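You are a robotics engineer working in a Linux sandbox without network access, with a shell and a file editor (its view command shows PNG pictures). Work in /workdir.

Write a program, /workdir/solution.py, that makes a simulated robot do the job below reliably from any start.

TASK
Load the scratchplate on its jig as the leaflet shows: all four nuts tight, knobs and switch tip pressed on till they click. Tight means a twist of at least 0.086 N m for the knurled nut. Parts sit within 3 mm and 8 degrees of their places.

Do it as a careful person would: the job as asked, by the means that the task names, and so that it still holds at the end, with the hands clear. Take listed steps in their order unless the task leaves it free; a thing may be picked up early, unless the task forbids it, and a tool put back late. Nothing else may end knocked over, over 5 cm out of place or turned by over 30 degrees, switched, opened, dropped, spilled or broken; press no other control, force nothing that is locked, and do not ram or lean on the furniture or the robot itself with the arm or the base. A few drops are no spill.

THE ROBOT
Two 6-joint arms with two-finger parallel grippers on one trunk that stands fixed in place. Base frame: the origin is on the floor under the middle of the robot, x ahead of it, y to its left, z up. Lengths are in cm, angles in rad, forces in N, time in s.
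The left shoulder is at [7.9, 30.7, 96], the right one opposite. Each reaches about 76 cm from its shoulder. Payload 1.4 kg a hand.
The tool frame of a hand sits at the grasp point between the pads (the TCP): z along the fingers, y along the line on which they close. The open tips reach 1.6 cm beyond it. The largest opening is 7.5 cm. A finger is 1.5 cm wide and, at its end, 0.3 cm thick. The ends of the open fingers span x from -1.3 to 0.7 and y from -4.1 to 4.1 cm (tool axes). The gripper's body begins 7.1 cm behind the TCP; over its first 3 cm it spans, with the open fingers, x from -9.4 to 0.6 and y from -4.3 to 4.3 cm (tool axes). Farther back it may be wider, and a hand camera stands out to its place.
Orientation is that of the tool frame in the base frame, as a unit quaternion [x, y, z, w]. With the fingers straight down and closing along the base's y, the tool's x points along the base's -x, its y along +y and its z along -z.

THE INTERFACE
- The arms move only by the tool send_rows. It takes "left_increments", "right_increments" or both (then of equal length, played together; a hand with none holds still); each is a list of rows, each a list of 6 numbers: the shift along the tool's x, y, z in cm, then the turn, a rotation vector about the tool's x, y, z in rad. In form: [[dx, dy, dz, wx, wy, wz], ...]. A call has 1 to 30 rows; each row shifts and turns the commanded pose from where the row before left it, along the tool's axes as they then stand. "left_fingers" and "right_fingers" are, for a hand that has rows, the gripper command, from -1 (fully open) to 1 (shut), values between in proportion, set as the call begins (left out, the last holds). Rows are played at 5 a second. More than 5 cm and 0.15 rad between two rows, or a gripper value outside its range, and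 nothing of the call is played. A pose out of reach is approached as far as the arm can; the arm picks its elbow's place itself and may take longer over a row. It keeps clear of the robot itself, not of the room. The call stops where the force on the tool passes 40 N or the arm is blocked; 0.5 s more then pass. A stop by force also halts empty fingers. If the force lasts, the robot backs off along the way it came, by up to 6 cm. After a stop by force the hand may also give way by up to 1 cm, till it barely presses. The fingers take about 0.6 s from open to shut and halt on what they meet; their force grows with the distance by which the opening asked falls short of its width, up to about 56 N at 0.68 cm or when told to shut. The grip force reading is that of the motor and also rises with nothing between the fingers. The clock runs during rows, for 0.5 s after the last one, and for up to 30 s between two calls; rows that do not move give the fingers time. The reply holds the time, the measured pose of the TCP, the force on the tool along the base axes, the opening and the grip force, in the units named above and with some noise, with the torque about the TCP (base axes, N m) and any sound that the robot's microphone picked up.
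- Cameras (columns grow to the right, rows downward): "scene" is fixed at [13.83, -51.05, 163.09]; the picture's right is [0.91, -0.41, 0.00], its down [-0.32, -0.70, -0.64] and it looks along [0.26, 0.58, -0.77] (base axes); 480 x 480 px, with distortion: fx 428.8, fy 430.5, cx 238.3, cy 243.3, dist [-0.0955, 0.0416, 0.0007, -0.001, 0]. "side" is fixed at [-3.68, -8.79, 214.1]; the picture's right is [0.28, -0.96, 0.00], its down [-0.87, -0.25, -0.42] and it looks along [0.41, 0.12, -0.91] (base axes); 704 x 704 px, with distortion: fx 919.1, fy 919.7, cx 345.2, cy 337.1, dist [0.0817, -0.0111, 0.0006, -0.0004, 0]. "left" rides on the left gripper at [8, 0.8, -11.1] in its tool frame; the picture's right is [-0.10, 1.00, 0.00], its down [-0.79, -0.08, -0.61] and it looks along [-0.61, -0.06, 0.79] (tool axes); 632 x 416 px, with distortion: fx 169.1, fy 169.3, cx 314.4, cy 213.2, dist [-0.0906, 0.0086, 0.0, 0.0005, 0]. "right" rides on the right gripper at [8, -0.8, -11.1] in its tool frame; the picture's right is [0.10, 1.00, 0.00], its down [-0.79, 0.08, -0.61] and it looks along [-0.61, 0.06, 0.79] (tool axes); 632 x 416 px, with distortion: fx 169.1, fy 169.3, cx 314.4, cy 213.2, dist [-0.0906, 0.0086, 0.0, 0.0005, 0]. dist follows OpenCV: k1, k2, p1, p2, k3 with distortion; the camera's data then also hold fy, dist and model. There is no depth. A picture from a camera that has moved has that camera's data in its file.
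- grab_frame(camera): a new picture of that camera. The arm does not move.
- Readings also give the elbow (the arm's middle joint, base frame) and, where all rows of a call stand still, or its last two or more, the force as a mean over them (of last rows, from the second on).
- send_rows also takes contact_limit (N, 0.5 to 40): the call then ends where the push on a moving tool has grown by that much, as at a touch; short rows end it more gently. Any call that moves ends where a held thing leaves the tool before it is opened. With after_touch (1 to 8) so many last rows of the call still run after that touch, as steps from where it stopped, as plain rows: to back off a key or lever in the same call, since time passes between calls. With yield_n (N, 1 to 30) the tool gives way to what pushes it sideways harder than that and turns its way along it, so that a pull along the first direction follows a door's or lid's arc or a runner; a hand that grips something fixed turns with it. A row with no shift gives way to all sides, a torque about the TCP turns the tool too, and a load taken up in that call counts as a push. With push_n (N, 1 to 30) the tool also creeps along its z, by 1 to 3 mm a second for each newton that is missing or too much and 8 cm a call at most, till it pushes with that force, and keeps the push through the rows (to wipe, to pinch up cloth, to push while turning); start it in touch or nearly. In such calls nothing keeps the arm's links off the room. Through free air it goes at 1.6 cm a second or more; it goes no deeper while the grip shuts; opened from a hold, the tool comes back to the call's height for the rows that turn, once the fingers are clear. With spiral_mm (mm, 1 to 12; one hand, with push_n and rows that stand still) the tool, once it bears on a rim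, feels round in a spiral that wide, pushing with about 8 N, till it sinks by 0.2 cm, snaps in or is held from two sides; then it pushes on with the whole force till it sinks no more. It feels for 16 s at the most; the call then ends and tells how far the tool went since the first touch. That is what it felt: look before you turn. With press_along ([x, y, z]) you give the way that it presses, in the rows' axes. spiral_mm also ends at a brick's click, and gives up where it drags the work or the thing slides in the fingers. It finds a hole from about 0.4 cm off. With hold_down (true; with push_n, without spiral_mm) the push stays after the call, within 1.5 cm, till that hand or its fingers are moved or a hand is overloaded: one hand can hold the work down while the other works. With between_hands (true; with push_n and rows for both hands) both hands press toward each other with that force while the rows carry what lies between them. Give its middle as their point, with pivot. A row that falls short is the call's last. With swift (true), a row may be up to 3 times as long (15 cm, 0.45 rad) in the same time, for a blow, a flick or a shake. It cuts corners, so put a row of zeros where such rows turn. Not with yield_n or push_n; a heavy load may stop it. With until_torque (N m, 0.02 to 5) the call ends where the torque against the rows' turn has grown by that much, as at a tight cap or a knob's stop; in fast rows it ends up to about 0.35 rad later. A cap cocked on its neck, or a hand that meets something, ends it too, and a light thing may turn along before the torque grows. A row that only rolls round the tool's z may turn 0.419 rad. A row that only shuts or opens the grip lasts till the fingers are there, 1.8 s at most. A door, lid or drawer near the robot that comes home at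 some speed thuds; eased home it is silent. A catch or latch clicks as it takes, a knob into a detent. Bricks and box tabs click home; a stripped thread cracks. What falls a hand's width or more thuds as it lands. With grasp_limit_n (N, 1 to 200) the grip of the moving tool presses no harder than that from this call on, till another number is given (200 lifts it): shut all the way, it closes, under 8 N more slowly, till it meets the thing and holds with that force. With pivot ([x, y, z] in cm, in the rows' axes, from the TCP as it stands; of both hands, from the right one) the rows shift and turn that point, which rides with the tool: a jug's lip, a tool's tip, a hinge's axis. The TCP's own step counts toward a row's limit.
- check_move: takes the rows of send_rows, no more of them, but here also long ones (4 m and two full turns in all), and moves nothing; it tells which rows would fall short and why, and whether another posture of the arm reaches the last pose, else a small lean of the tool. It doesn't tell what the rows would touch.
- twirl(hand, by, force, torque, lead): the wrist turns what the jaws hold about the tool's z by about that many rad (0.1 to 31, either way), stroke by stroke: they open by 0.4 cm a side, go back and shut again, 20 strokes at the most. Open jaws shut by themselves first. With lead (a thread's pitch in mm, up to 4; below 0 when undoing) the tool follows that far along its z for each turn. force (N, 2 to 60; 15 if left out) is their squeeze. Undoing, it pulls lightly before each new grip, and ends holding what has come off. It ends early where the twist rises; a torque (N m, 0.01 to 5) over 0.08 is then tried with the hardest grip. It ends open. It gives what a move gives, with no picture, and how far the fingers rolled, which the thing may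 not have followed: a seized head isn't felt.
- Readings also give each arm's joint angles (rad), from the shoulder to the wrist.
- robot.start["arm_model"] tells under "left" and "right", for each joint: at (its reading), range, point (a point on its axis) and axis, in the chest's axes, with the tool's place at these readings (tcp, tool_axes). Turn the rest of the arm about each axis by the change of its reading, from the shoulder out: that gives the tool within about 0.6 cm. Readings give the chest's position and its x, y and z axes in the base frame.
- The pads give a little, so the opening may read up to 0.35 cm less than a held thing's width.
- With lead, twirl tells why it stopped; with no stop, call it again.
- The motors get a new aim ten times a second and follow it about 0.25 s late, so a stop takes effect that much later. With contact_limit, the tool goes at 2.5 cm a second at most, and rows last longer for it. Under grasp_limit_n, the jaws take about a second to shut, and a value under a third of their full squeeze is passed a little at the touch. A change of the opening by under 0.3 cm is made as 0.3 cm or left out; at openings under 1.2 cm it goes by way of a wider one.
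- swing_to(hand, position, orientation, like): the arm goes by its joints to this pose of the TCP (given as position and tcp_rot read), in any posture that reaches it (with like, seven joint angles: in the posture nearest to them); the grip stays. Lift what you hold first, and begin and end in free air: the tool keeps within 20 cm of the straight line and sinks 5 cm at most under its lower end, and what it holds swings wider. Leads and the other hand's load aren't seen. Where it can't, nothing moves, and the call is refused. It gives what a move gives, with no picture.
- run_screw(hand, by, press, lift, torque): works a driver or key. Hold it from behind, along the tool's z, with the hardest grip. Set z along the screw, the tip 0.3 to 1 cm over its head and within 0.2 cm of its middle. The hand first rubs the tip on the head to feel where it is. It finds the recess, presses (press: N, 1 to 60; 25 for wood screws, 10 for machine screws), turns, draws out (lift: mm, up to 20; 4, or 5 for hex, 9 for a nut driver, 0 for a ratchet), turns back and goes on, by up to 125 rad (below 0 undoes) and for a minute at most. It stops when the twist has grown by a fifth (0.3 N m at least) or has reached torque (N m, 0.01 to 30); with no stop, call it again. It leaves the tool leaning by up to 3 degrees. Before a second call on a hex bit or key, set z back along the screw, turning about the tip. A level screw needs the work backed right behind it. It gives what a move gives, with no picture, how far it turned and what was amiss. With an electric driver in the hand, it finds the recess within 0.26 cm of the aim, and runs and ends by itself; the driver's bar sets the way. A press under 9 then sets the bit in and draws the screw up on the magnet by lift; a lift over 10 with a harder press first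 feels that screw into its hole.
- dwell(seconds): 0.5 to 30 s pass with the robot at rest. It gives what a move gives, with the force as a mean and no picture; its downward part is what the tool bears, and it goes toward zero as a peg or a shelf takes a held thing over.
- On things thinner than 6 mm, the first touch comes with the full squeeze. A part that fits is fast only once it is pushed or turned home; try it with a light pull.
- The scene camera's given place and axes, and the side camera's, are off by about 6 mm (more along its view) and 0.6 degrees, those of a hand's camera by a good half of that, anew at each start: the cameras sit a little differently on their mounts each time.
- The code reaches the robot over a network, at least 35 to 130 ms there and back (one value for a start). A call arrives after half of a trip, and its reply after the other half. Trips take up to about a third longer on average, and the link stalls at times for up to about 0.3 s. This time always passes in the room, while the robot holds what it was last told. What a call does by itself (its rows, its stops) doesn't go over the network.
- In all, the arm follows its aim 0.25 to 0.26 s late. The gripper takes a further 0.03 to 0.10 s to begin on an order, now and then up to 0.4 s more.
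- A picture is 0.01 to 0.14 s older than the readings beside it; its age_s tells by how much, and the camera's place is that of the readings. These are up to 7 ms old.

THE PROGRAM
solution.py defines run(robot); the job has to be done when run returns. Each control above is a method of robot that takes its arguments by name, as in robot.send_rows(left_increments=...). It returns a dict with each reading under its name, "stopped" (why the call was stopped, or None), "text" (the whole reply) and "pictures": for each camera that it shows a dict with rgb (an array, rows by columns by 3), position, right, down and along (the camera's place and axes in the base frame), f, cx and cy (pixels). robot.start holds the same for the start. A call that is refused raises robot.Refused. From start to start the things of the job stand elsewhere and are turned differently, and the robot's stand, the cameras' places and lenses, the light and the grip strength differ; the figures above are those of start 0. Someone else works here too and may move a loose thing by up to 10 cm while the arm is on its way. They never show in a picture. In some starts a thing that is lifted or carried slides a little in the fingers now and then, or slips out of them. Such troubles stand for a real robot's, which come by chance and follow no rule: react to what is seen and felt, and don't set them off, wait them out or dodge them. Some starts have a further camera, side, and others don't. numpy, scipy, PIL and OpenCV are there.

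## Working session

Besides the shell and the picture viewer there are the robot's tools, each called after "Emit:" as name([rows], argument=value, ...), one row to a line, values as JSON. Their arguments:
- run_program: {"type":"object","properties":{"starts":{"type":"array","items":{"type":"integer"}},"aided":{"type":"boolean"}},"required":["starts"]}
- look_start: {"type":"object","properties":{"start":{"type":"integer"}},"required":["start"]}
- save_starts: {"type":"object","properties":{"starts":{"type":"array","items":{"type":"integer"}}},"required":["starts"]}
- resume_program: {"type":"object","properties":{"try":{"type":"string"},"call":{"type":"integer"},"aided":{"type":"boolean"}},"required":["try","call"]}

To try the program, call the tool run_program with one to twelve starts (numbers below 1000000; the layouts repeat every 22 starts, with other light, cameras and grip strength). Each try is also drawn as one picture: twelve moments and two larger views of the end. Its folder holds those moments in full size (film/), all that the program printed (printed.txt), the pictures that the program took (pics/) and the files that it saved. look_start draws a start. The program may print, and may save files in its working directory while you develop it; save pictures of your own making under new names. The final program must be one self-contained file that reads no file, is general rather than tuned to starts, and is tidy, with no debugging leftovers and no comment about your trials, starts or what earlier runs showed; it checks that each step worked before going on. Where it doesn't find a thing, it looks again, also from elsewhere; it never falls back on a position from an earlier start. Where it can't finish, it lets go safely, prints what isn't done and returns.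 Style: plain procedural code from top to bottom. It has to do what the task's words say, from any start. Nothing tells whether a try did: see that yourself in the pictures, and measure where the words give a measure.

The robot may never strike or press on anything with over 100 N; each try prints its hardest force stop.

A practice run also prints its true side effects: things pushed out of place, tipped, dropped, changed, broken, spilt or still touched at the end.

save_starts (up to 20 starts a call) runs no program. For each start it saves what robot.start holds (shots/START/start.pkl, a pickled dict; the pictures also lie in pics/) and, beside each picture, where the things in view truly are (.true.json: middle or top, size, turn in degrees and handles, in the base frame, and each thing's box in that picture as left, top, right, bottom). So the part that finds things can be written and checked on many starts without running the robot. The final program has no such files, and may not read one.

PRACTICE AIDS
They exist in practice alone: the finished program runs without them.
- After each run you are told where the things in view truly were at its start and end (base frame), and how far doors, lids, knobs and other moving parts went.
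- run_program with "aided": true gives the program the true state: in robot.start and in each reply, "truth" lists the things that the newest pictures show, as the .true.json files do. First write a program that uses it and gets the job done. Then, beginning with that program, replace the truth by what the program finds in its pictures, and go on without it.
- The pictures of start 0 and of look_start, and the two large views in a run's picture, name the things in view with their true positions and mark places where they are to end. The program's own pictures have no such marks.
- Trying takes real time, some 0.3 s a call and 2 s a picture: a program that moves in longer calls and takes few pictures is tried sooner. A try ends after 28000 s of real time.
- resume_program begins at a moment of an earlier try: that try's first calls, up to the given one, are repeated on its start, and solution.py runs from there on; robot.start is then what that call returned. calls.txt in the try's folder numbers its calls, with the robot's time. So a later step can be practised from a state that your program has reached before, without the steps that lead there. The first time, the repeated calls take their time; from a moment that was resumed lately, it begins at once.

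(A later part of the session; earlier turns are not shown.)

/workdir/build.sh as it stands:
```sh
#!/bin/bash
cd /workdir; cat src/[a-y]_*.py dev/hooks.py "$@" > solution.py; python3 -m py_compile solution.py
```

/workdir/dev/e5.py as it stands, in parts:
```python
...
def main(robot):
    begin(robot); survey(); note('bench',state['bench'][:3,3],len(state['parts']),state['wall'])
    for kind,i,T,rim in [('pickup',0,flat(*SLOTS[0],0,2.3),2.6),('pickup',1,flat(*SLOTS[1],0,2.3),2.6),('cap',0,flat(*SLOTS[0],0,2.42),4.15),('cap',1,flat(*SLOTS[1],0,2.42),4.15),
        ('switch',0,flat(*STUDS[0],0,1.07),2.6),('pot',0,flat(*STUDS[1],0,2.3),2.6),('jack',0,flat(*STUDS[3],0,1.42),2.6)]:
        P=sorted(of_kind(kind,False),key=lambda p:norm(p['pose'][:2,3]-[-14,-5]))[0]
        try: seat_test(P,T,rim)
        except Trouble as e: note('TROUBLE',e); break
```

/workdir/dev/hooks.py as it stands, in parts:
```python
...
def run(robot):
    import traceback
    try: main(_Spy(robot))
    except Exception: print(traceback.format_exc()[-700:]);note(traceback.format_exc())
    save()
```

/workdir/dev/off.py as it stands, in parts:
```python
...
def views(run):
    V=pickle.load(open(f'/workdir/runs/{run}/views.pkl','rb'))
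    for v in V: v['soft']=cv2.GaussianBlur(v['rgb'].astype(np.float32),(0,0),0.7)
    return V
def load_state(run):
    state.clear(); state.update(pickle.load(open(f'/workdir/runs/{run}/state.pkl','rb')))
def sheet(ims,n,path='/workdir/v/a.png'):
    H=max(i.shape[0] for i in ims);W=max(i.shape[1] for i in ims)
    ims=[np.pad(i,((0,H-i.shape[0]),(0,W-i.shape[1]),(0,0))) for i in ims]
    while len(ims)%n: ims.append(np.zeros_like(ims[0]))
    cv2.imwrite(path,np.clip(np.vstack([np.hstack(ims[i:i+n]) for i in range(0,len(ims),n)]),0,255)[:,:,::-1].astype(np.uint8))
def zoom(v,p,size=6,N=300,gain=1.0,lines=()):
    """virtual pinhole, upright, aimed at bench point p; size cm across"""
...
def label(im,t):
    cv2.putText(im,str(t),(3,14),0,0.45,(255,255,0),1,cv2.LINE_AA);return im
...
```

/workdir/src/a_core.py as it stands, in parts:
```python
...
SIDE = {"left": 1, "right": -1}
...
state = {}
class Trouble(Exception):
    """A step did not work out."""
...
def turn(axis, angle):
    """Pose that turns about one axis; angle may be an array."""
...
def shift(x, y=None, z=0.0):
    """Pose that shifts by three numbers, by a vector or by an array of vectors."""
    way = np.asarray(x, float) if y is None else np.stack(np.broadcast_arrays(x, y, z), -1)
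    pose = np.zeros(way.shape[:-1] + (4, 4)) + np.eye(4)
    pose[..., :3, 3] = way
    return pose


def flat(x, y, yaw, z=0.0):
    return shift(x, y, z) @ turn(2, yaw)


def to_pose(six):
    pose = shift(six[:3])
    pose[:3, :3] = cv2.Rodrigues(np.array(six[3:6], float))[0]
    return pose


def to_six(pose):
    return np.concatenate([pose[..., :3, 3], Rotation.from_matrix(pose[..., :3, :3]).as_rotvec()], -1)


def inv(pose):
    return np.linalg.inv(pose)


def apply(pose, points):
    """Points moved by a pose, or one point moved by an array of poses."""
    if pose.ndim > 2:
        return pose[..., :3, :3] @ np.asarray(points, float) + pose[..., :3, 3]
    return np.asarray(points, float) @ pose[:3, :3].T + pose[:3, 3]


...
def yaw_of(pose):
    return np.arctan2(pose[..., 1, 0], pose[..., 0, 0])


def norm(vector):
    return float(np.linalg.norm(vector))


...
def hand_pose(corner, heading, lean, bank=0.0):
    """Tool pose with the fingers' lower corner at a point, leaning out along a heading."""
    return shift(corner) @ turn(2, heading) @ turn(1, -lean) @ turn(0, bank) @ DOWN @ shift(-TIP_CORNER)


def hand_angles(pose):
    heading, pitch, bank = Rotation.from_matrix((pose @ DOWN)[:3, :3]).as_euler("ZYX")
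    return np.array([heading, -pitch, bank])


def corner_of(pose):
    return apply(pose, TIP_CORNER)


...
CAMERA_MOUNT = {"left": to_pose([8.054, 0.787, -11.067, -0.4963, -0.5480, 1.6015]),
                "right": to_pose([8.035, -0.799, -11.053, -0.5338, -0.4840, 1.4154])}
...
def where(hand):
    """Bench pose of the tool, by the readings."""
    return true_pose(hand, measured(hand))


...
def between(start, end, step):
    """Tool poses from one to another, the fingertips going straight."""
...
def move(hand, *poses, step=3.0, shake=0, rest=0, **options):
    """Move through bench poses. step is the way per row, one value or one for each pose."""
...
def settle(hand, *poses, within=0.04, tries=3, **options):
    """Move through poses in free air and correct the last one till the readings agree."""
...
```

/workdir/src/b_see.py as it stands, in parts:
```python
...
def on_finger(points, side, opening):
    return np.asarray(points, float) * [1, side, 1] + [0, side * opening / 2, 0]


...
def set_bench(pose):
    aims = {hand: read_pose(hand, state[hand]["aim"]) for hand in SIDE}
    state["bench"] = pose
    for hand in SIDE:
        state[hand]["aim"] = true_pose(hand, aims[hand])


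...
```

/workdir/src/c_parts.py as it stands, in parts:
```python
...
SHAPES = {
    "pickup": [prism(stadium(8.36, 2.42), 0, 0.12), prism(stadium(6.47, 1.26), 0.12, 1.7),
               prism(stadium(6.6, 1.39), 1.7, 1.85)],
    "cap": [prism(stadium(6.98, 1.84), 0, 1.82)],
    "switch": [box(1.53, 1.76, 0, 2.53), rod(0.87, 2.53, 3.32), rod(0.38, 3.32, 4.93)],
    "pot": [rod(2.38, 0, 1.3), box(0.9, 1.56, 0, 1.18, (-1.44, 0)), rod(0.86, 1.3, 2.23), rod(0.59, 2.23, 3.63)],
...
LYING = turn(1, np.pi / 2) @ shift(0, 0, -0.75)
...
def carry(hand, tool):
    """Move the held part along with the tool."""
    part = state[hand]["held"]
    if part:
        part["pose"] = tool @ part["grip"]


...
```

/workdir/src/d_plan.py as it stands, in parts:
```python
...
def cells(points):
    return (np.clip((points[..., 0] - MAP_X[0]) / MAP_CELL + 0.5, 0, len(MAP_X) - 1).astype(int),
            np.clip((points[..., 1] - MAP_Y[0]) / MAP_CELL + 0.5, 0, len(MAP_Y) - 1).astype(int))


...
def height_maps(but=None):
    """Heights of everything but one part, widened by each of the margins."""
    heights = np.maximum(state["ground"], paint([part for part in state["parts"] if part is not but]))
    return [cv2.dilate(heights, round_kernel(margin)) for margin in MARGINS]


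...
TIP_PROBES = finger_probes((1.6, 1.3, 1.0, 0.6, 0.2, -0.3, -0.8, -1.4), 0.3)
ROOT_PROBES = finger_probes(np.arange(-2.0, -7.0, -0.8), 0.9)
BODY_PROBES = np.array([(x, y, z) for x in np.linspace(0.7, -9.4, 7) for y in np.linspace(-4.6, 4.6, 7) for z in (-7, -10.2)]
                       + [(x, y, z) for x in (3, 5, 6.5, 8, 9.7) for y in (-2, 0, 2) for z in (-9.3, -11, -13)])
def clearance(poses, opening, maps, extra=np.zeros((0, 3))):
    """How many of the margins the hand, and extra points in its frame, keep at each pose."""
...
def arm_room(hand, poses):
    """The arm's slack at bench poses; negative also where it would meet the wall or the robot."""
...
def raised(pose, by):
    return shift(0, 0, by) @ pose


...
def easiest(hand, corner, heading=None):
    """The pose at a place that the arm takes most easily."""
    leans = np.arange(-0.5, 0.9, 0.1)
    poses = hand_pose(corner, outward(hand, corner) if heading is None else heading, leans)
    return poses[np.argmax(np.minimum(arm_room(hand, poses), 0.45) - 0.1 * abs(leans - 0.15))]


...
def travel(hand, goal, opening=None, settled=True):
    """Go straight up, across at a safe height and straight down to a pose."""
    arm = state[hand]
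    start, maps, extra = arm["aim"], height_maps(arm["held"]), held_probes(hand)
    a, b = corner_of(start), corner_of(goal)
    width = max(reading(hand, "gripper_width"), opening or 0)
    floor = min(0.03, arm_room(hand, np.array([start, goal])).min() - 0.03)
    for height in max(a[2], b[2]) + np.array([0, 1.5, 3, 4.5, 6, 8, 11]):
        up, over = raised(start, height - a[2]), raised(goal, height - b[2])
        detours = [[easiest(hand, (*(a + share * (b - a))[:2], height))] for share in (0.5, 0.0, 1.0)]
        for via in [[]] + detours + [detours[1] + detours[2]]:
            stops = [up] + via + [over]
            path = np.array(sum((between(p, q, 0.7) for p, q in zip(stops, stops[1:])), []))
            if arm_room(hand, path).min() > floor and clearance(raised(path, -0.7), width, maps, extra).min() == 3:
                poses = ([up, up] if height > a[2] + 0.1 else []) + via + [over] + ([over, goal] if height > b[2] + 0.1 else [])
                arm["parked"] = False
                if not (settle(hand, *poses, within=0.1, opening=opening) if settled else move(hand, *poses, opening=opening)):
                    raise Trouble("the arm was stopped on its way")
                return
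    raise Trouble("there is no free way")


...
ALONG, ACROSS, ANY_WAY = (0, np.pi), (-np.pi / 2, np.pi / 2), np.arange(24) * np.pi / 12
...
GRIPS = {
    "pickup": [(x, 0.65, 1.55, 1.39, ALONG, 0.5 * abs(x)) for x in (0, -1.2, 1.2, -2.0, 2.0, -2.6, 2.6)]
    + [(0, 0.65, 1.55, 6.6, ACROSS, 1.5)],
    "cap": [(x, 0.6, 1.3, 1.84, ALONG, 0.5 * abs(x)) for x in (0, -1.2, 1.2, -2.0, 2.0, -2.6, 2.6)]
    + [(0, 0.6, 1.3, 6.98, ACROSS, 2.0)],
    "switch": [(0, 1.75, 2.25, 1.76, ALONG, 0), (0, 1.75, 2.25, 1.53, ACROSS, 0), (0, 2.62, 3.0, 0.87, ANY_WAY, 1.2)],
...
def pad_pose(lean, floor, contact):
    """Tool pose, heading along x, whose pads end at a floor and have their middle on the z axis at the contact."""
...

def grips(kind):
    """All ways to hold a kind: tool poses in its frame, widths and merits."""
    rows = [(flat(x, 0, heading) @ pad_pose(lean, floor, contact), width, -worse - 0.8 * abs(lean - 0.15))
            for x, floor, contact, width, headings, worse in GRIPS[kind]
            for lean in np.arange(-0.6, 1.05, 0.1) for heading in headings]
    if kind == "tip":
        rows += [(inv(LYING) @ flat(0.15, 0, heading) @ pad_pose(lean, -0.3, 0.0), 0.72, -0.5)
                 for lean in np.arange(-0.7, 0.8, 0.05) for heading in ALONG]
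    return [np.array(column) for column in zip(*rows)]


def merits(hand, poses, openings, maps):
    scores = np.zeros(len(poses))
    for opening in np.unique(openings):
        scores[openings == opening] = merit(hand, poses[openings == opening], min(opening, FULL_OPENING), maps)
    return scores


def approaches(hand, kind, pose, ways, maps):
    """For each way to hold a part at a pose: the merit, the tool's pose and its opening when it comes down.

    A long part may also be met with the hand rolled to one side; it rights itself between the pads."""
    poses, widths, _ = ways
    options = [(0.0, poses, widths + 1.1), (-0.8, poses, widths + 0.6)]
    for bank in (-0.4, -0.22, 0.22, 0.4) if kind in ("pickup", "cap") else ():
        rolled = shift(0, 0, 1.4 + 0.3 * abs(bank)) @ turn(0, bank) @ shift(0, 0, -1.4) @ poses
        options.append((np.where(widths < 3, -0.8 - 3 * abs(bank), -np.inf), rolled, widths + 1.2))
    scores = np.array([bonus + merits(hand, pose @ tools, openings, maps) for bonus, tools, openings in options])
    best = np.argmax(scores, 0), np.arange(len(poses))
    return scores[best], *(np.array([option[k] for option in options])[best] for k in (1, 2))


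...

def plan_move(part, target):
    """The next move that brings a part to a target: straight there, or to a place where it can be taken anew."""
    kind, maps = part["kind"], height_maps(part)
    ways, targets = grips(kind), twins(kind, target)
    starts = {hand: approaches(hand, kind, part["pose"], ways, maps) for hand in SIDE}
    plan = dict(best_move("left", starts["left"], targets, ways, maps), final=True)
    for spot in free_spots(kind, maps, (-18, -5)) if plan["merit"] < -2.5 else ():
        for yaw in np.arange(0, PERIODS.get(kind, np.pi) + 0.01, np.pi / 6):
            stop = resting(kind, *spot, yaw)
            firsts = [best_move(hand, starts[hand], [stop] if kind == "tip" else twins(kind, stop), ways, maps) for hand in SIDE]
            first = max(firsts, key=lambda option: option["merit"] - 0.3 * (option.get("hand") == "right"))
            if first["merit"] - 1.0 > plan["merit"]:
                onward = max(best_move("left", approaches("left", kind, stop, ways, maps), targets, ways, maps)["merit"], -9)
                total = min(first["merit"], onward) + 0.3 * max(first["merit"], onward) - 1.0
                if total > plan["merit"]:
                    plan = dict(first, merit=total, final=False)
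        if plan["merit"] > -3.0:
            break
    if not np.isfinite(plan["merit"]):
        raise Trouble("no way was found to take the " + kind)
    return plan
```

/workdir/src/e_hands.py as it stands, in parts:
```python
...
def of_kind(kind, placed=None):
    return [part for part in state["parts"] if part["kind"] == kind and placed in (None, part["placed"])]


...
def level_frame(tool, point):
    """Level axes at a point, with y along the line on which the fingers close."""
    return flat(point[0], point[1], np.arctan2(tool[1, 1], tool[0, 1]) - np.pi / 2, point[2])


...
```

```bash
cd /workdir && python3 - <<'E'
s=open('src/d_plan.py').read()
a=s.index('    for height in max(a[2], b[2])');b=s.index('    raise Trouble("there is no free way")')
s=s[:a]+'''    for height in (0, 4, 5.5, 7, 8.5, 10, 12, 15):
        up, over = raised(start, max(0, height - a[2])), raised(goal, max(0, height - b[2]))
        detours = [[easiest(hand, corner_of(up) * (1 - share) + corner_of(over) * share)] for share in (0.5, 0.0, 1.0)]
        for via in [[]] + detours + [detours[1] + detours[2]]:
            stops = [up] + via + [over]
            path = np.array(sum((between(p, q, 0.7) for p, q in zip(stops, stops[1:])), []))
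            if arm_room(hand, path).min() > floor and clearance(raised(path, -0.7), width, maps, extra).min() == 3:
                poses = [up, up] * int(height > a[2]) + via + [over] + [over, goal] * int(height > b[2])
                arm["parked"] = False
                if not (settle(hand, *poses, within=0.1, opening=opening) if settled else move(hand, *poses, opening=opening)):
                    raise Trouble("the arm was stopped on its way")
                return
'''+s[b:]
open('src/d_plan.py','w').write(s)
E
cat > dev/mock.py <<'E'
# logic test without physics or pictures: python3 dev/mock.py dev/eN.py run [run...]
exec(open('/workdir/dev/off.py').read())
import time,traceback,copy
K={**pickle.load(open('dev/known0.pkl','rb')),**pickle.load(open('dev/known1.pkl','rb'))}
VERB=os.environ.get('V')
def note(*w):
    if VERB or str(w[0]).isupper(): print('   ',*[round(x,2) if isinstance(x,float) else x for x in w])
class Mock:
    class Refused(Exception): pass
    def __init__(s,start):
        s.start=start;s.r=dict(start);s.P={};s.n=0
        for h in SIDE:
            P=shift(start[h+'_position']);P[:3,:3]=Rotation.from_quat(start[h+'_tcp_rot']).as_matrix();s.P[h]=P
    def send_rows(s,**k):
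        s.n+=1;s.r=dict(s.r,stopped=None,text='')
        for h in SIDE:
            for row in k.get(h+'_increments',[]):
                assert norm(row[:3])<=5 and (norm(row[3:])<=0.15 or norm(row[3:5])<1e-6),row
                s.P[h]=s.P[h]@to_pose(row);s.r['time_s']+=0.2
            if h+'_fingers' in k:
                w=(1-k[h+'_fingers'])*3.75;s.r[h+'_gripper_width']=w if w>0.01 else state.get('mock_width',0)
            s.r[h+'_position']=s.P[h][:3,3].copy();s.r[h+'_tcp_rot']=Rotation.from_matrix(s.P[h][:3,:3]).as_quat()
        s.r['time_s']+=0.7;return s.r
    def dwell(s,seconds): return s.r
def look(hand,steady=True):
    t=where(hand);carry(hand,t);state['pics']=state.get('pics',0)+1;state[hand]['sights']=[0]*9
    return dict(tool=t,agree=0,fixed=True,hand=hand,pose=t@CAMERA_MOUNT[hand])
def pin_down(views,kind,pose,*a,**k): return pose,0.8,0.8
def fit_pose(views,shape,pose,*a,**k): return pose,0.9
def search_pose(views,shape,poses,*a,**k): return poses[len(poses)//2],0.9
def find_jig(): move('left',hand_pose((40,26,19),0,0.35));set_bench(BENCH)
def add_missing(*a,**k): state['parts']=copy.deepcopy(K[RUN]);return True
_mr=map_room
def map_room(v): _mr([v for v in views(RUN) if v['hand']=='left'])
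_pick=pick
def pick(part,plan): state['mock_width']=plan['width']-0.1;return _pick(part,plan)
exec(open(sys.argv[1]).read())
if os.path.exists('dev/mock_extra.py'): exec(open('dev/mock_extra.py').read())
for n in sys.argv[2:]:
    RUN='008_start'+n;BENCH=views(RUN)[0]['bench'];st=pickle.load(open('shots/%d/start.pkl'%(int(n)%22),'rb'));r=Mock(st);t=time.time()
    print('==',n,BENCH[:2,3].round())
    try: main(r)
    except Exception: print(traceback.format_exc()[-600:])
    print('   calls',r.n,'pics',state.get('pics'),'robot %.0fs cpu %.0fs'%(r.r['time_s'],time.time()-t))
E
python3 dev/mock.py dev/e5.py 26 30 & python3 dev/mock.py dev/e5.py 24 35 >/tmp/b; wait; cat /tmp/b
```

```text
== 26 [65. 23.]
   calls 77 pics 48 robot 209s cpu 3s
== 30 [50. 28.]
   calls 77 pics 48 robot 206s cpu 3s
== 24 [64. 23.]
   calls 85 pics 51 robot 232s cpu 3s
== 35 [64. 22.]
   calls 91 pics 55 robot 249s cpu 3s
```

```bash
cd /workdir && sed -i 's/print(traceback.format_exc()\[-700:\]);/print(traceback.format_exc()[-150:]);/' dev/hooks.py && ./build.sh dev/e5.py
```

```text
(no output)
```

Emit:
run_program(starts=[0,26], aided=true)

```text
start 0: the program ran to its end; ended at 205 s after 124 calls; force stops 0; side effects: none; picture: runs/010_start0/film.png
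truly, at the start (base frame, cm): single-coil pickup middle [38.9, 47.7, 75.0], turned -37.0 degrees; pickup cap middle [41.1, 28.5, 74.9], turned -99.0 degrees; single-coil pickup middle [42.5, 39.0, 75.0], turned -104.0 degrees; pickup cap middle [39.8, 21.6, 74.9], turned 75.0 degrees; single-coil pickup middle [42.1, 33.4, 75.0], turned -90.0 degrees; pickup cap middle [49.3, 24.5, 74.9], turned 7.0 degrees; toggle switch middle [54.9, 17.8, 76.5], turned -1.0 degrees; potentiometer middle [45.4, 5.1, 75.8], turned 20.0 degrees; potentiometer middle [45.3, -3.5, 75.8], turned 79.0 degrees; output jack middle [48.1, 12.9, 75.5], turned 170.0 degrees; tortoiseshell scratchplate middle [59.8, 1.2, 75.3], turned -90.0 degrees; knurled nut middle [39.1, 13.6, 75.5], turned -90.0 degrees; knurled nut middle [39.1, 9.8, 75.5], turned -90.0 degrees; knurled nut middle [39.1, 6.0, 75.5], turned -90.0 degrees; knurled nut middle [39.1, 2.2, 75.5], turned -90.0 degrees; dome knob middle [43.5, -8.3, 74.9], turned -59.0 degrees
truly, at the end (base frame, cm): single-coil pickup middle [38.9, 47.7, 75.0], turned -37.0 degrees; pickup cap middle [62.3, 40.5, 77.4], turned -90.0 degrees; single-coil pickup middle [62.3, 35.0, 77.2], turned -90.0 degrees; pickup cap middle [39.8, 21.6, 74.9], turned 75.0 degrees; single-coil pickup middle [62.3, 40.6, 77.2], turned -90.0 degrees; pickup cap middle [49.3, 24.5, 74.9], turned 7.0 degrees; toggle switch middle [54.9, 17.8, 76.5], turned -1.0 degrees; potentiometer middle [45.4, 5.1, 75.8], turned 20.0 degrees; potentiometer middle [45.3, -3.5, 75.8], turned 79.0 degrees; output jack middle [48.1, 12.9, 75.5], turned 170.0 degrees; tortoiseshell scratchplate middle [59.8, 1.2, 75.3], turned -90.0 degrees; knurled nut middle [39.1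, 13.6, 75.5], turned -90.0 degrees; knurled nut middle [39.1, 9.8, 75.5], turned -90.0 degrees; knurled nut middle [39.1, 6.0, 75.5], turned -90.0 degrees; knurled nut middle [39.1, 2.2, 75.5], turned -90.0 degrees; dome knob middle [43.5, -8.3, 74.9], turned -59.0 degrees

start 26: the program ran to its end; ended at 109 s after 70 calls; force stops 0; side effects: none; picture: runs/010_start26/film.png
truly, at the start (base frame, cm): single-coil pickup middle [49.0, 36.3, 75.0], turned 102.0 degrees; pickup cap middle [45.4, 15.6, 74.9], turned 90.0 degrees; single-coil pickup middle [50.5, 28.5, 75.0], turned -90.0 degrees; pickup cap middle [40.2, 3.2, 74.9], turned 174.0 degrees; single-coil pickup middle [50.7, 23.9, 75.0], turned -91.0 degrees; pickup cap middle [52.3, 16.6, 74.9], turned -10.0 degrees; toggle switch middle [43.4, 31.8, 76.5], turned 170.0 degrees; potentiometer middle [45.8, 7.9, 75.8], turned -136.0 degrees; potentiometer middle [49.3, -15.7, 75.8], turned 158.0 degrees; output jack middle [53.9, 5.4, 75.5], turned 175.0 degrees; tortoiseshell scratchplate middle [64.8, -8.7, 75.3], turned -90.0 degrees; knurled nut middle [44.1, 3.6, 75.5], turned -90.0 degrees; knurled nut middle [44.1, -0.2, 75.5], turned -90.0 degrees; knurled nut middle [44.1, -4.0, 75.5], turned -90.0 degrees; knurled nut middle [44.1, -7.8, 75.5], turned -90.0 degrees; dome knob middle [68.1, 8.2, 74.9], turned -78.0 degrees
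truly, at the end (base frame, cm): single-coil pickup middle [49.0, 36.3, 75.0], turned 102.0 degrees; pickup cap middle [45.4, 15.6, 74.9], turned 90.0 degrees; single-coil pickup middle [58.1, 27.9, 77.6], turned -97.0 degrees; pickup cap middle [40.2, 3.2, 74.9], turned 174.0 degrees; single-coil pickup middle [67.2, 30.6, 77.2], turned -90.0 degrees; pickup cap middle [52.3, 16.6, 74.9], turned -10.0 degrees; toggle switch middle [43.4, 31.8, 76.5], turned 170.0 degrees; potentiometer middle [45.8, 7.9, 75.8], turned -136.0 degrees; potentiometer middle [49.3, -15.7, 75.8], turned 158.0 degrees; output jack middle [53.9, 5.4, 75.5], turned 175.0 degrees; tortoiseshell scratchplate middle [64.8, -8.7, 75.3], turned -90.0 degrees; knurled nut middle [44.1, 3.6, 75.5], turned -90.0 degrees; knurled nut middle [44.1, -0.2, 75.5], turned -90.0 degrees; knurled nut middle [44.1, -4.0, 75.5], turned -90.0 degrees; knurled nut middle [44.1, -7.8, 75.5], turned -90.0 degrees; dome knob middle [68.1, 8.2, 74.9], turned -78.0 degrees
```

```bash
cd /workdir && cat runs/010_start0/out.txt | cut -c1-250
```

```text
[42 46s] bench [59.923 34.01  74.   ] 19 20.9
[42 46s] plan pickup left True -0.28
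[45 68s] pick pickup left [-0.007  0.5    0.   ] fit 0.707 0.536 [ 0.076  0.005 -0.    -0.     0.     0.003] (168, 172)
[47 72s]   lag [-0.017 -0.033 -0.011  0.003  0.001 -0.001] width 1.37 1.39 27.4
[48 72s]   held 0.557 [ 0.01  -0.007  0.007 -0.     0.003 -0.001] (108, 110)
[51 81s]   holds True 1.37
[54 85s]   align 0.58 [ 0.112 -0.047  0.003 -0.    -0.     0.002] (290, 299)
[57 90s]   align 0.509 [-0.076 -0.118 -0.067 -0.002  0.003  0.001] (289, 295)
[60 94s]   align 0.59 [0.025 0.023 0.022 0.002 0.    0.002] (285, 294)
[63 98s]   align 0.602 [-0.094 -0.053 -0.1    0.001 -0.002 -0.007] (290, 296)
[65 102s]   pressed 0 [ 0.026  0.063 -0.039  0.001  0.002  0.003] refit 0.459 [ 0.001  0.058 -0.038 -0.     0.003  0.006] F [-6.4, -1.9, 0.4] (312, 317) ([2.27, 6.59], -90.0, 0, [76.2, 78.1])
[70 109s]   after 0.638 [ 0.005  0.045 -0.084  0.008  0.005  0.003] ([2.27, 6.59], -90.0, 0, [76.2, 78.1])
[70 109s] plan pickup left True -0.28
[73 115s] pick pickup left [-0.236  0.5   -0.   ] fit 0.681 0.493 [-0.046 -0.043  0.     0.    -0.     0.001] (152, 159)
[75 120s]   lag [-0.032 -0.012  0.022  0.     0.    -0.001] width 1.37 1.39 27.2
[76 120s]   held 0.62 [ 0.016 -0.003 -0.055 -0.004  0.001 -0.005] (110, 118)
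[78 126s]   holds True 1.37
[81 131s]   align 0.298 [-0.291  0.007  0.388  0.     0.013 -0.004] (264, 283)
[84 135s]   align 0.253 [-0.416  0.006  0.371  0.001  0.022 -0.002] (258, 276)
[87 140s]   align 0.254 [-0.456  0.008  0.351 -0.001  0.017 -0.002] (258, 276)
[90 144s]   align 0.26 [-0.508  0.01   0.335 -0.     0.018  0.   ] (256, 276)
[92 148s]   pressed 0 [-0.808 -0.007  0.741  0.001  0.034 -0.   ] refit 0.245 [-0.775 -0.014  0.734  0.001  0.035 -0.002] F [-1.8, -0.5, 16.3] (259, 276) ([1.98, 0.99], -90.0, 3, [76.2, 78.6])
[94 153s]   pressed 1 [-1.004 -0.025  0.683  0.002  0.045  0.   ] refit 0.32 [-0.945 -0.033  0.676  0.001  0.053  0.002] F [-3.4, -0.7, 13.2] (263, 277) ([2.18, 0.99], -90.0, 3, [76.2, 78.5])
[96 158s]   pressed 2 [-1.058 -0.02   0.466 -0.001  0.042  0.004] refit 0.397 [-0.995 -0.011  0.458 -0.002  0.042  0.005] F [1.2, 0.0, 14.2] (265, 276) ([2.38, 0.99], -90.0, 0, [76.2, 78.1])
[101 163s]   after 0.421 [-0.9   -0.019  0.401 -0.008  0.041  0.015] ([2.38, 0.99], -90.0, 0, [76.2, 78.1])
[101 163s] plan cap left True -0.98
[105 172s] pick cap left [-0.153  0.5   -0.   ] fit 0.766 0.619 [ 0.012  0.002  0.     0.    -0.    -0.002] (162, 174)
[107 177s]   lag [ 0.134  0.022  0.051  0.    -0.004  0.   ] width 1.81 1.84 16.0
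[108 177s]   held 0.743 [-0.161 -0.003  0.004 -0.003 -0.008 -0.005] (127, 150)
[111 186s]   holds True 1.81
[114 190s]   align 0.604 [ 0.074  0.026 -0.201  0.    -0.005 -0.002] (278, 286)
[117 195s]   align 0.639 [ 0.008  0.01  -0.021 -0.001  0.002  0.001] (278, 286)
[119 199s]   pressed 0 [-0.082  0.019  0.043 -0.001  0.003  0.001] refit 0.617 [-0.088  0.018  0.052 -0.001  0.003  0.002] F [-5.2, -0.3, 0.7] (266, 271) ([2.37, 6.49], -90.0, 0, [76.4, 78.3])
[124 204s]   after 0.721 [-0.022  0.04   0.088  0.003  0.002 -0.008] ([2.37, 6.49], -90.0, 0, [76.4, 78.3])
[124 204s] TROUBLE no way was found to take the cap
[124 204s] real 253.013
```

```bash
cd /workdir && tail -12 runs/010_start26/out.txt | cut -c1-250; cat > dev/t3.py <<'E'
exec(open('/workdir/dev/off.py').read())
ims=[]
def inhand(v,size=12,N=300):
    return label(zoom(v,apply(v['tool'],[0,0,1.6]),size,N,1.5),v['call'])
for r,cs in (('010_start0',(48,54,65,76,81,92,96,101)),('010_start26',range(58,71))):
    ims+=[inhand(v) for v in views(r) if v['call'] in cs]
sheet(ims,5)
E
python3 dev/t3.py
```

```text
[53 81s]   align 0.641 [-0.11   0.001 -0.04   0.001  0.001 -0.003] (266, 300)
[55 83s]   align 0.595 [ 0.003 -0.029 -0.026 -0.001 -0.001 -0.004] (263, 298)
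[57 87s]   pressed 0 [ 0.08   0.02  -0.03  -0.001 -0.005 -0.001] refit 0.525 [ 0.092  0.013 -0.028  0.    -0.002  0.001] F [-6.4, -0.8, 1.5] (292, 325) ([2.54, 7.61], -90.0, 1, [76.2, 78.2])
[62 93s]   after 0.719 [ 0.064 -0.023 -0.094 -0.012  0.013  0.003] ([2.54, 7.61], -90.0, 0, [76.2, 78.1])
[62 93s] plan pickup left True -0.44
[66 102s] pick pickup left [-0.005  0.7   -0.   ] fit 0.692 0.483 [0.081 0.008 0.    0.    0.    0.001] (218, 245)
[68 106s]   lag [ 0.024  0.005 -0.052  0.001 -0.001 -0.002] width 1.38 1.39 30.5
[69 106s]   held 0.617 [-0.021  0.005  0.096 -0.001  0.     0.   ] (136, 184)
[70 106s]   TEXT send_rows stopped in row 9 (left hand): the held thing left the tool; the commanded pose is now the measured one
[70 109s] left arm stopped: stopped in row 9 (left hand): the held thing left the tool; the commanded pose is now the measured one
[70 109s] TROUBLE the arm was stopped on its way
[70 109s] real 148.219
```

View /workdir/v/a.png

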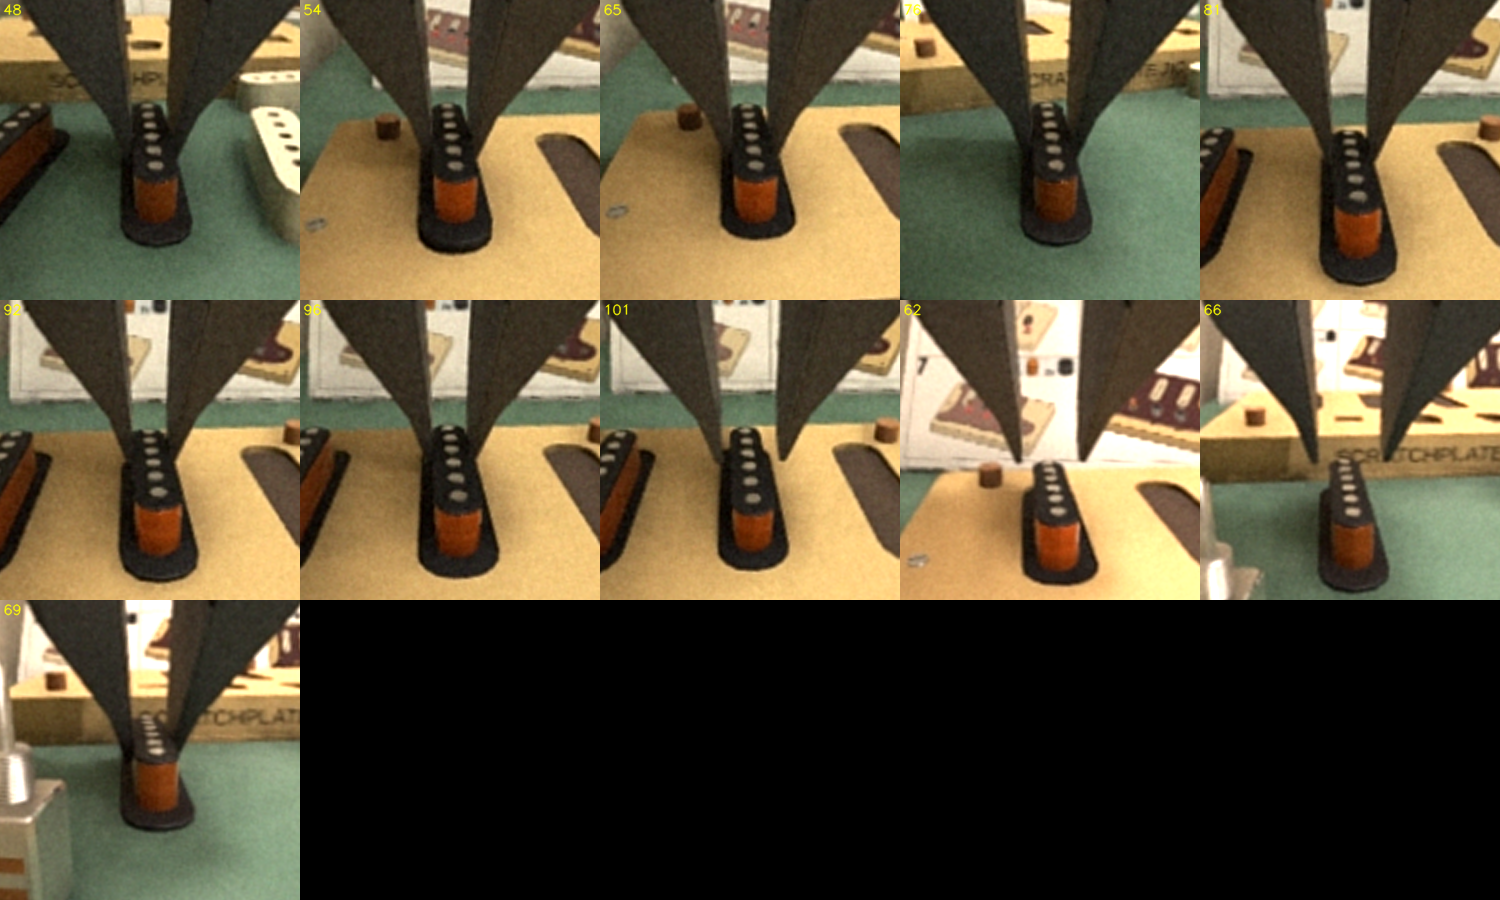

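```bash
cd /workdir && cat > dev/t3.py <<'E'
exec(open('/workdir/dev/off.py').read())
V={v['call']:v for v in views('010_start0')}
def wide(v,kind,P):
    F=level_frame(v['tool'],apply(v['tool'],(0,0,1)));out=[]
    for pitch in np.arange(-0.3,0.31,0.05):
        for dz0 in (-0.9,-0.3,0.3):
            g=np.arange(-.8,.81,.08);z=np.arange(-.3,.31,.06)+dz0
            X,Z=(a.ravel() for a in np.meshgrid(g,z,indexing='ij'))
            poses=F@shift(X,0*X,Z)@turn(1,pitch)@inv(F)@P
            Q,s=search_pose([v],SHAPES[kind],poses);out.append((s,Q))
    out.sort(key=lambda o:-o[0]);res=[]
    for s,Q in out[:4]:
        Q,f=fit_pose([v],SHAPES[kind],Q,np.array([.3,.03,.3,.005,.1,.01]),(),F)
        res.append((round(search_pose([v],SHAPES[kind],Q[None])[1],3),round(f,3),to_six(inv(F)@Q@inv(P)@F)[[0,2,4]].round(3).tolist()))
    return res
for a,cs,P in ((48,(48,54,57,60,63),None),(76,(76,81,84,87,90,92,94,96),None)):
    v=V[a];ways=grips('pickup');G=flat(0,0,0)@pad_pose(0.5,0.65,1.55)
    for c in cs:
        v=V[c];P=v['tool']@inv(G);print(c,round(search_pose([v],SHAPES['pickup'],P[None])[1],3),wide(v,'pickup',P)[:3])
E
python3 dev/t3.py
```

```text
48 0.654 [(np.float64(0.655), 0.563, [-0.074, 0.029, 0.01]), (np.float64(0.654), 0.557, [-0.055, 0.012, 0.009]), (np.float64(0.663), 0.533, [-0.045, 0.057, -0.01])]
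54 0.677 [(np.float64(0.669), 0.623, [-0.192, 0.094, 0.019]), (np.float64(0.671), 0.599, [-0.159, 0.077, 0.016]), (np.float64(0.669), 0.637, [-0.21, 0.1, 0.021])]
57 0.691 [(np.float64(0.694), 0.48, [-0.218, 0.118, 0.019]), (np.float64(0.693), 0.483, [-0.229, 0.121, 0.021]), (np.float64(0.695), 0.484, [-0.167, 0.094, 0.015])]
60 0.66 [(np.float64(0.663), 0.552, [-0.115, 0.02, 0.016]), (np.float64(0.665), 0.537, [-0.072, 0.002, 0.016]), (np.float64(0.662), 0.572, [-0.155, 0.002, 0.034])]
63 0.688 [(np.float64(0.675), 0.561, [-0.192, 0.097, 0.02]), (np.float64(0.675), 0.568, [-0.203, 0.102, 0.021]), (np.float64(0.675), 0.576, [-0.18, 0.09, 0.02])]
76 0.626 [(np.float64(0.634), 0.623, [-0.07, 0.063, 0.004]), (np.float64(0.637), 0.563, [-0.085, 0.041, 0.02]), (np.float64(0.635), 0.596, [-0.069, 0.029, 0.014])]
81 0.354 [(np.float64(0.716), 0.601, [-1.15, -0.581, 0.085]), (np.float64(0.716), 0.606, [-1.134, -0.587, 0.084]), (np.float64(0.717), 0.592, [-1.125, -0.493, 0.041])]
84 0.348 [(np.float64(0.729), 0.617, [-1.132, -0.568, 0.082]), (np.float64(0.722), 0.66, [-1.138, -0.485, 0.058]), (np.float64(0.721), 0.596, [-1.119, -0.493, 0.049])]
87 0.378 [(np.float64(0.724), 0.612, [-1.134, -0.477, 0.052]), (np.float64(0.728), 0.587, [-1.128, -0.54, 0.071]), (np.float64(0.727), 0.568, [-1.109, -0.501, 0.04])]
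90 0.337 [(np.float64(0.691), 0.65, [-1.146, -0.466, 0.057]), (np.float64(0.701), 0.614, [-1.134, -0.55, 0.082]), (np.float64(0.69), 0.641, [-1.146, -0.461, 0.052])]
92 0.372 [(np.float64(0.706), 0.525, [-1.169, -0.489, 0.099]), (np.float64(0.68), 0.538, [-1.156, -0.394, 0.061]), (np.float64(0.682), 0.545, [-1.168, -0.391, 0.066])]
94 0.424 [(np.float64(0.732), 0.586, [-1.194, -0.429, 0.1]), (np.float64(0.731), 0.59, [-1.205, -0.403, 0.092]), (np.float64(0.731), 0.59, [-1.205, -0.403, 0.092])]
96 0.402 [(np.float64(0.709), 0.535, [-1.221, -0.368, 0.06]), (np.float64(0.681), 0.579, [-1.233, -0.223, -0.005]), (np.float64(0.701), 0.57, [-1.276, -0.334, 0.077])]
```

```bash
cd /workdir && cat > dev/t5.py <<'E'
exec(open('/workdir/dev/off.py').read())
def why(hand,poses,opening,maps):
    out=[]
    for name,pts,layer,gap in (('tips',np.vstack([on_finger(TIP_PROBES,s,opening) for s in(1,-1)]),maps[0],.02),('roots',np.vstack([on_finger(ROOT_PROBES,s,opening) for s in(1,-1)]),maps[2],.2),('body',BODY_PROBES,maps[3],.5)):
        sp=np.einsum("kij,nj->kni",poses[:,:3,:3],pts)+poses[:,None,:3,3];d=sp[...,2]-layer[cells(sp)]-gap
        out.append([(round(float(x.min()),2),s[x.argmin()].round(1).tolist()) for x,s in zip(d,sp)])
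    for P,r,*o in zip(poses,arm_room(hand,poses),*out): print(hand_angles(P).round(2),round(r,2),[x for x in o if x[0]<0])
if __name__=='__main__':
    load_state('010_start0');p=min(of_kind('cap',False),key=lambda p:norm(p['pose'][:2,3]-[-10,-8]));print(p['pose'][:3,3],yaw_of(p['pose']))
    maps=height_maps(p);ways=grips('cap');P=p['pose']@ways[0][ways[1]>5];why('left',P[abs(np.array([hand_angles(q)[0] for q in P]))<1][4:],7.5,maps)
E
python3 dev/t5.py
```

```text
[-10.379  -8.488   0.   ] 1.7021074960824396
[ 0.13 -0.2  -0.  ] 0.1 [(-1.57, [-9.1, -12.1, 1.1])]
[ 0.13 -0.1  -0.  ] 0.35 [(-1.51, [-9.0, -12.1, 1.1])]
[ 0.13  0.   -0.  ] 0.55 [(-1.42, [-9.0, -12.1, 1.2])]
[ 0.13  0.1  -0.  ] 0.73 [(-1.26, [-9.0, -12.1, 1.4])]
[ 0.13  0.2  -0.  ] 0.9 [(-1.45, [-9.0, -12.1, 1.2])]
[ 0.13  0.3  -0.  ] 1.07 [(-1.69, [-9.1, -12.4, 0.9])]
[ 0.13  0.4  -0.  ] 1.05 [(-1.58, [-9.1, -12.1, 1.0])]
[ 0.13  0.5  -0.  ] 0.92 [(-1.48, [-9.1, -12.1, 1.1])]
[ 0.13  0.6  -0.  ] 0.8 [(-1.39, [-9.1, -12.1, 1.2])]
[ 0.13  0.7  -0.  ] 0.69 [(-1.3, [-9.1, -12.1, 1.3])]
[ 0.13  0.8  -0.  ] 0.59 [(-1.22, [-9.1, -12.1, 1.4])]
[ 0.13  0.9  -0.  ] 0.51 [(-1.14, [-9.1, -12.1, 1.5]), (-0.73, [-23.3, -10.2, 1.6])]
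[ 0.13  1.   -0.  ] 0.44 [(-1.08, [-9.1, -12.1, 1.5]), (-3.47, [-24.1, -10.3, -1.2])]
```

```bash
cd /workdir && python3 - <<'E'
s=open('src/d_plan.py').read()
a=s.index('def grips(kind)');b=s.index('def merits')
s=s[:a]+'''def grips(kind, tight):
    """Ways to hold a kind: tool poses in its frame, widths and merits. tight adds poorer ones for narrow places."""
    offsets = [(0, 0)] + [(-0.33, 0), (0.3, 0), (0, 0.35), (-0.33, 0.35)] * tight
    rows = [(flat(x, 0, heading) @ shift(forth, 0, up) @ pad_pose(lean, floor, contact), width,
             -worse - 0.8 * abs(lean - 0.15) - 2 * (abs(forth) + up))
            for x, floor, contact, width, headings, worse in GRIPS[kind] for forth, up in offsets if up < contact - floor
            for lean in np.arange(-0.6, 1.05, 0.1) for heading in headings]
    if kind == "tip":
        rows += [(inv(LYING) @ flat(0.15, 0, heading) @ pad_pose(lean, -0.3, 0.0), 0.72, -0.5)
                 for lean in np.arange(-0.7, 0.9, 0.05) for heading in ALONG]
    return [np.array(column) for column in zip(*rows)]


'''+s[b:]
s=s.replace('''    options = [(0.0, poses, widths + 1.1), (-0.8, poses, widths + 0.6)]
''','''    options = [(0.0, poses, widths + 1.1), (-0.8, poses, widths + 0.6)]
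    options += [(np.where(widths < 3, -2.0, -np.inf), poses @ shift(0, aside, 0), widths + 1.2) for aside in (-0.48, 0.48)]
''')
s=s.replace('''def plan_move(part, target):''','''def plan_move(part, target, tight=False):''').replace("ways, targets = grips(kind), twins","ways, targets = grips(kind, tight), twins")
s=s.replace('''    if not np.isfinite(plan["merit"]):
        raise''','''    if plan["merit"] < -5 and not tight:
        return plan_move(part, target, True)
    if not np.isfinite(plan["merit"]):
        raise''')
s=s.replace("if plan[\"merit\"] > -3.0:\n            break","if plan[\"merit\"] > (-8.0 if tight else -3.0):\n            break")
open('src/d_plan.py','w').write(s)
E
(python3 dev/t4.py 0 & python3 dev/t4.py 1; wait)
cat > dev/t6.py <<'E'
__name__='x';exec(open('/workdir/dev/t5.py').read())
K={**pickle.load(open('dev/known0.pkl','rb')),**pickle.load(open('dev/known1.pkl','rb'))}
for s,k,xy in ((28,'tip',(-4,-17)),):
    run='008_start%d'%s
    V=[v for v in views(run) if v['hand']=='left'];load_state(run);state['parts']=K[run]
    for h in SIDE: state[h].setdefault('drift',np.eye(4));state[h]['held']=None
    map_room(V);p=min(K[run],key=lambda p:norm(p['pose'][:2,3]-xy));state['parts']=[q for q in K[run] if q['kind'] in('strip','knob','tip')]
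    maps=height_maps(p);ways=grips(k,False);why('left',(p['pose']@ways[0][-64:])[::5],1.4,maps)
E
python3 dev/t6.py
```

```text
23 J(65,23) pic-3.9 pot>r-1.5 tip>r-11.2 6s
28 J(65,23) capNONE(6,-15) tipNONE(-4,-17) 5s
33 J(65,23) cap-1.8 pot>r-2.1 tip-3.1 11s
24 J(64,23) pic>l-3.0 pic>l-3.1 pot-2.2 pot>r-1.5 tip-2.3 7s
30 J(50,28) pic-2.9 cap-1.6 tip>r-3.1 12s
35 J(64,22) cap>l-2.4 pot-2.3 jac>r-1.5 tip>r-3.2 11s
26 J(65,23) cap-1.7 tip-2.1 knobNONE(4,-15) 5s
31 J(65,27) cap>l-7.9 pot>l-2.0 tip>l-10.2 31s
36 J(55,23) pic-2.3 tip>l-2.5 6s
27 J(60,23) pic-1.6 pot>l-1.2 tip>r-3.4 12s
32 J(54,29) cap-3.1 tip>r-3.3 14s
43 J(59,23) pic-2.4 pot>l-1.5 pot>r-1.4 tip-1.8 7s
[ 1.81 -0.7  -0.  ] -0.04 [(-2.11, [-4.1, -13.4, 0.5]), (-2.07, [-6.4, -12.3, 0.7]), (-2.24, [-8.7, -5.1, 0.9])]
[-1.33 -0.6   0.  ] -1.11 [(-0.15, [-4.5, -20.1, 1.0]), (-0.15, [-4.3, -20.9, 1.2])]
[ 1.81 -0.45 -0.  ] -0.03 [(-1.35, [-4.4, -13.4, 1.3]), (-0.92, [-6.4, -12.3, 1.9])]
[-1.33 -0.35  0.  ] -0.92 []
[ 1.81 -0.2  -0.  ] -0.06 [(-0.18, [-6.1, -13.3, 2.4])]
[-1.33 -0.1   0.  ] -0.73 []
[ 1.81  0.05 -0.  ] -0.43 []
[-1.33  0.15  0.  ] -0.54 []
[ 1.81  0.3  -0.  ] -0.61 []
[-1.33  0.4   0.  ] -0.35 []
[ 1.81  0.55 -0.  ] -0.82 []
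[-1.33  0.65  0.  ] 0.31 []
[ 1.81  0.8  -0.  ] -1.03 [(-0.52, [-3.0, -30.6, 1.1])]
```

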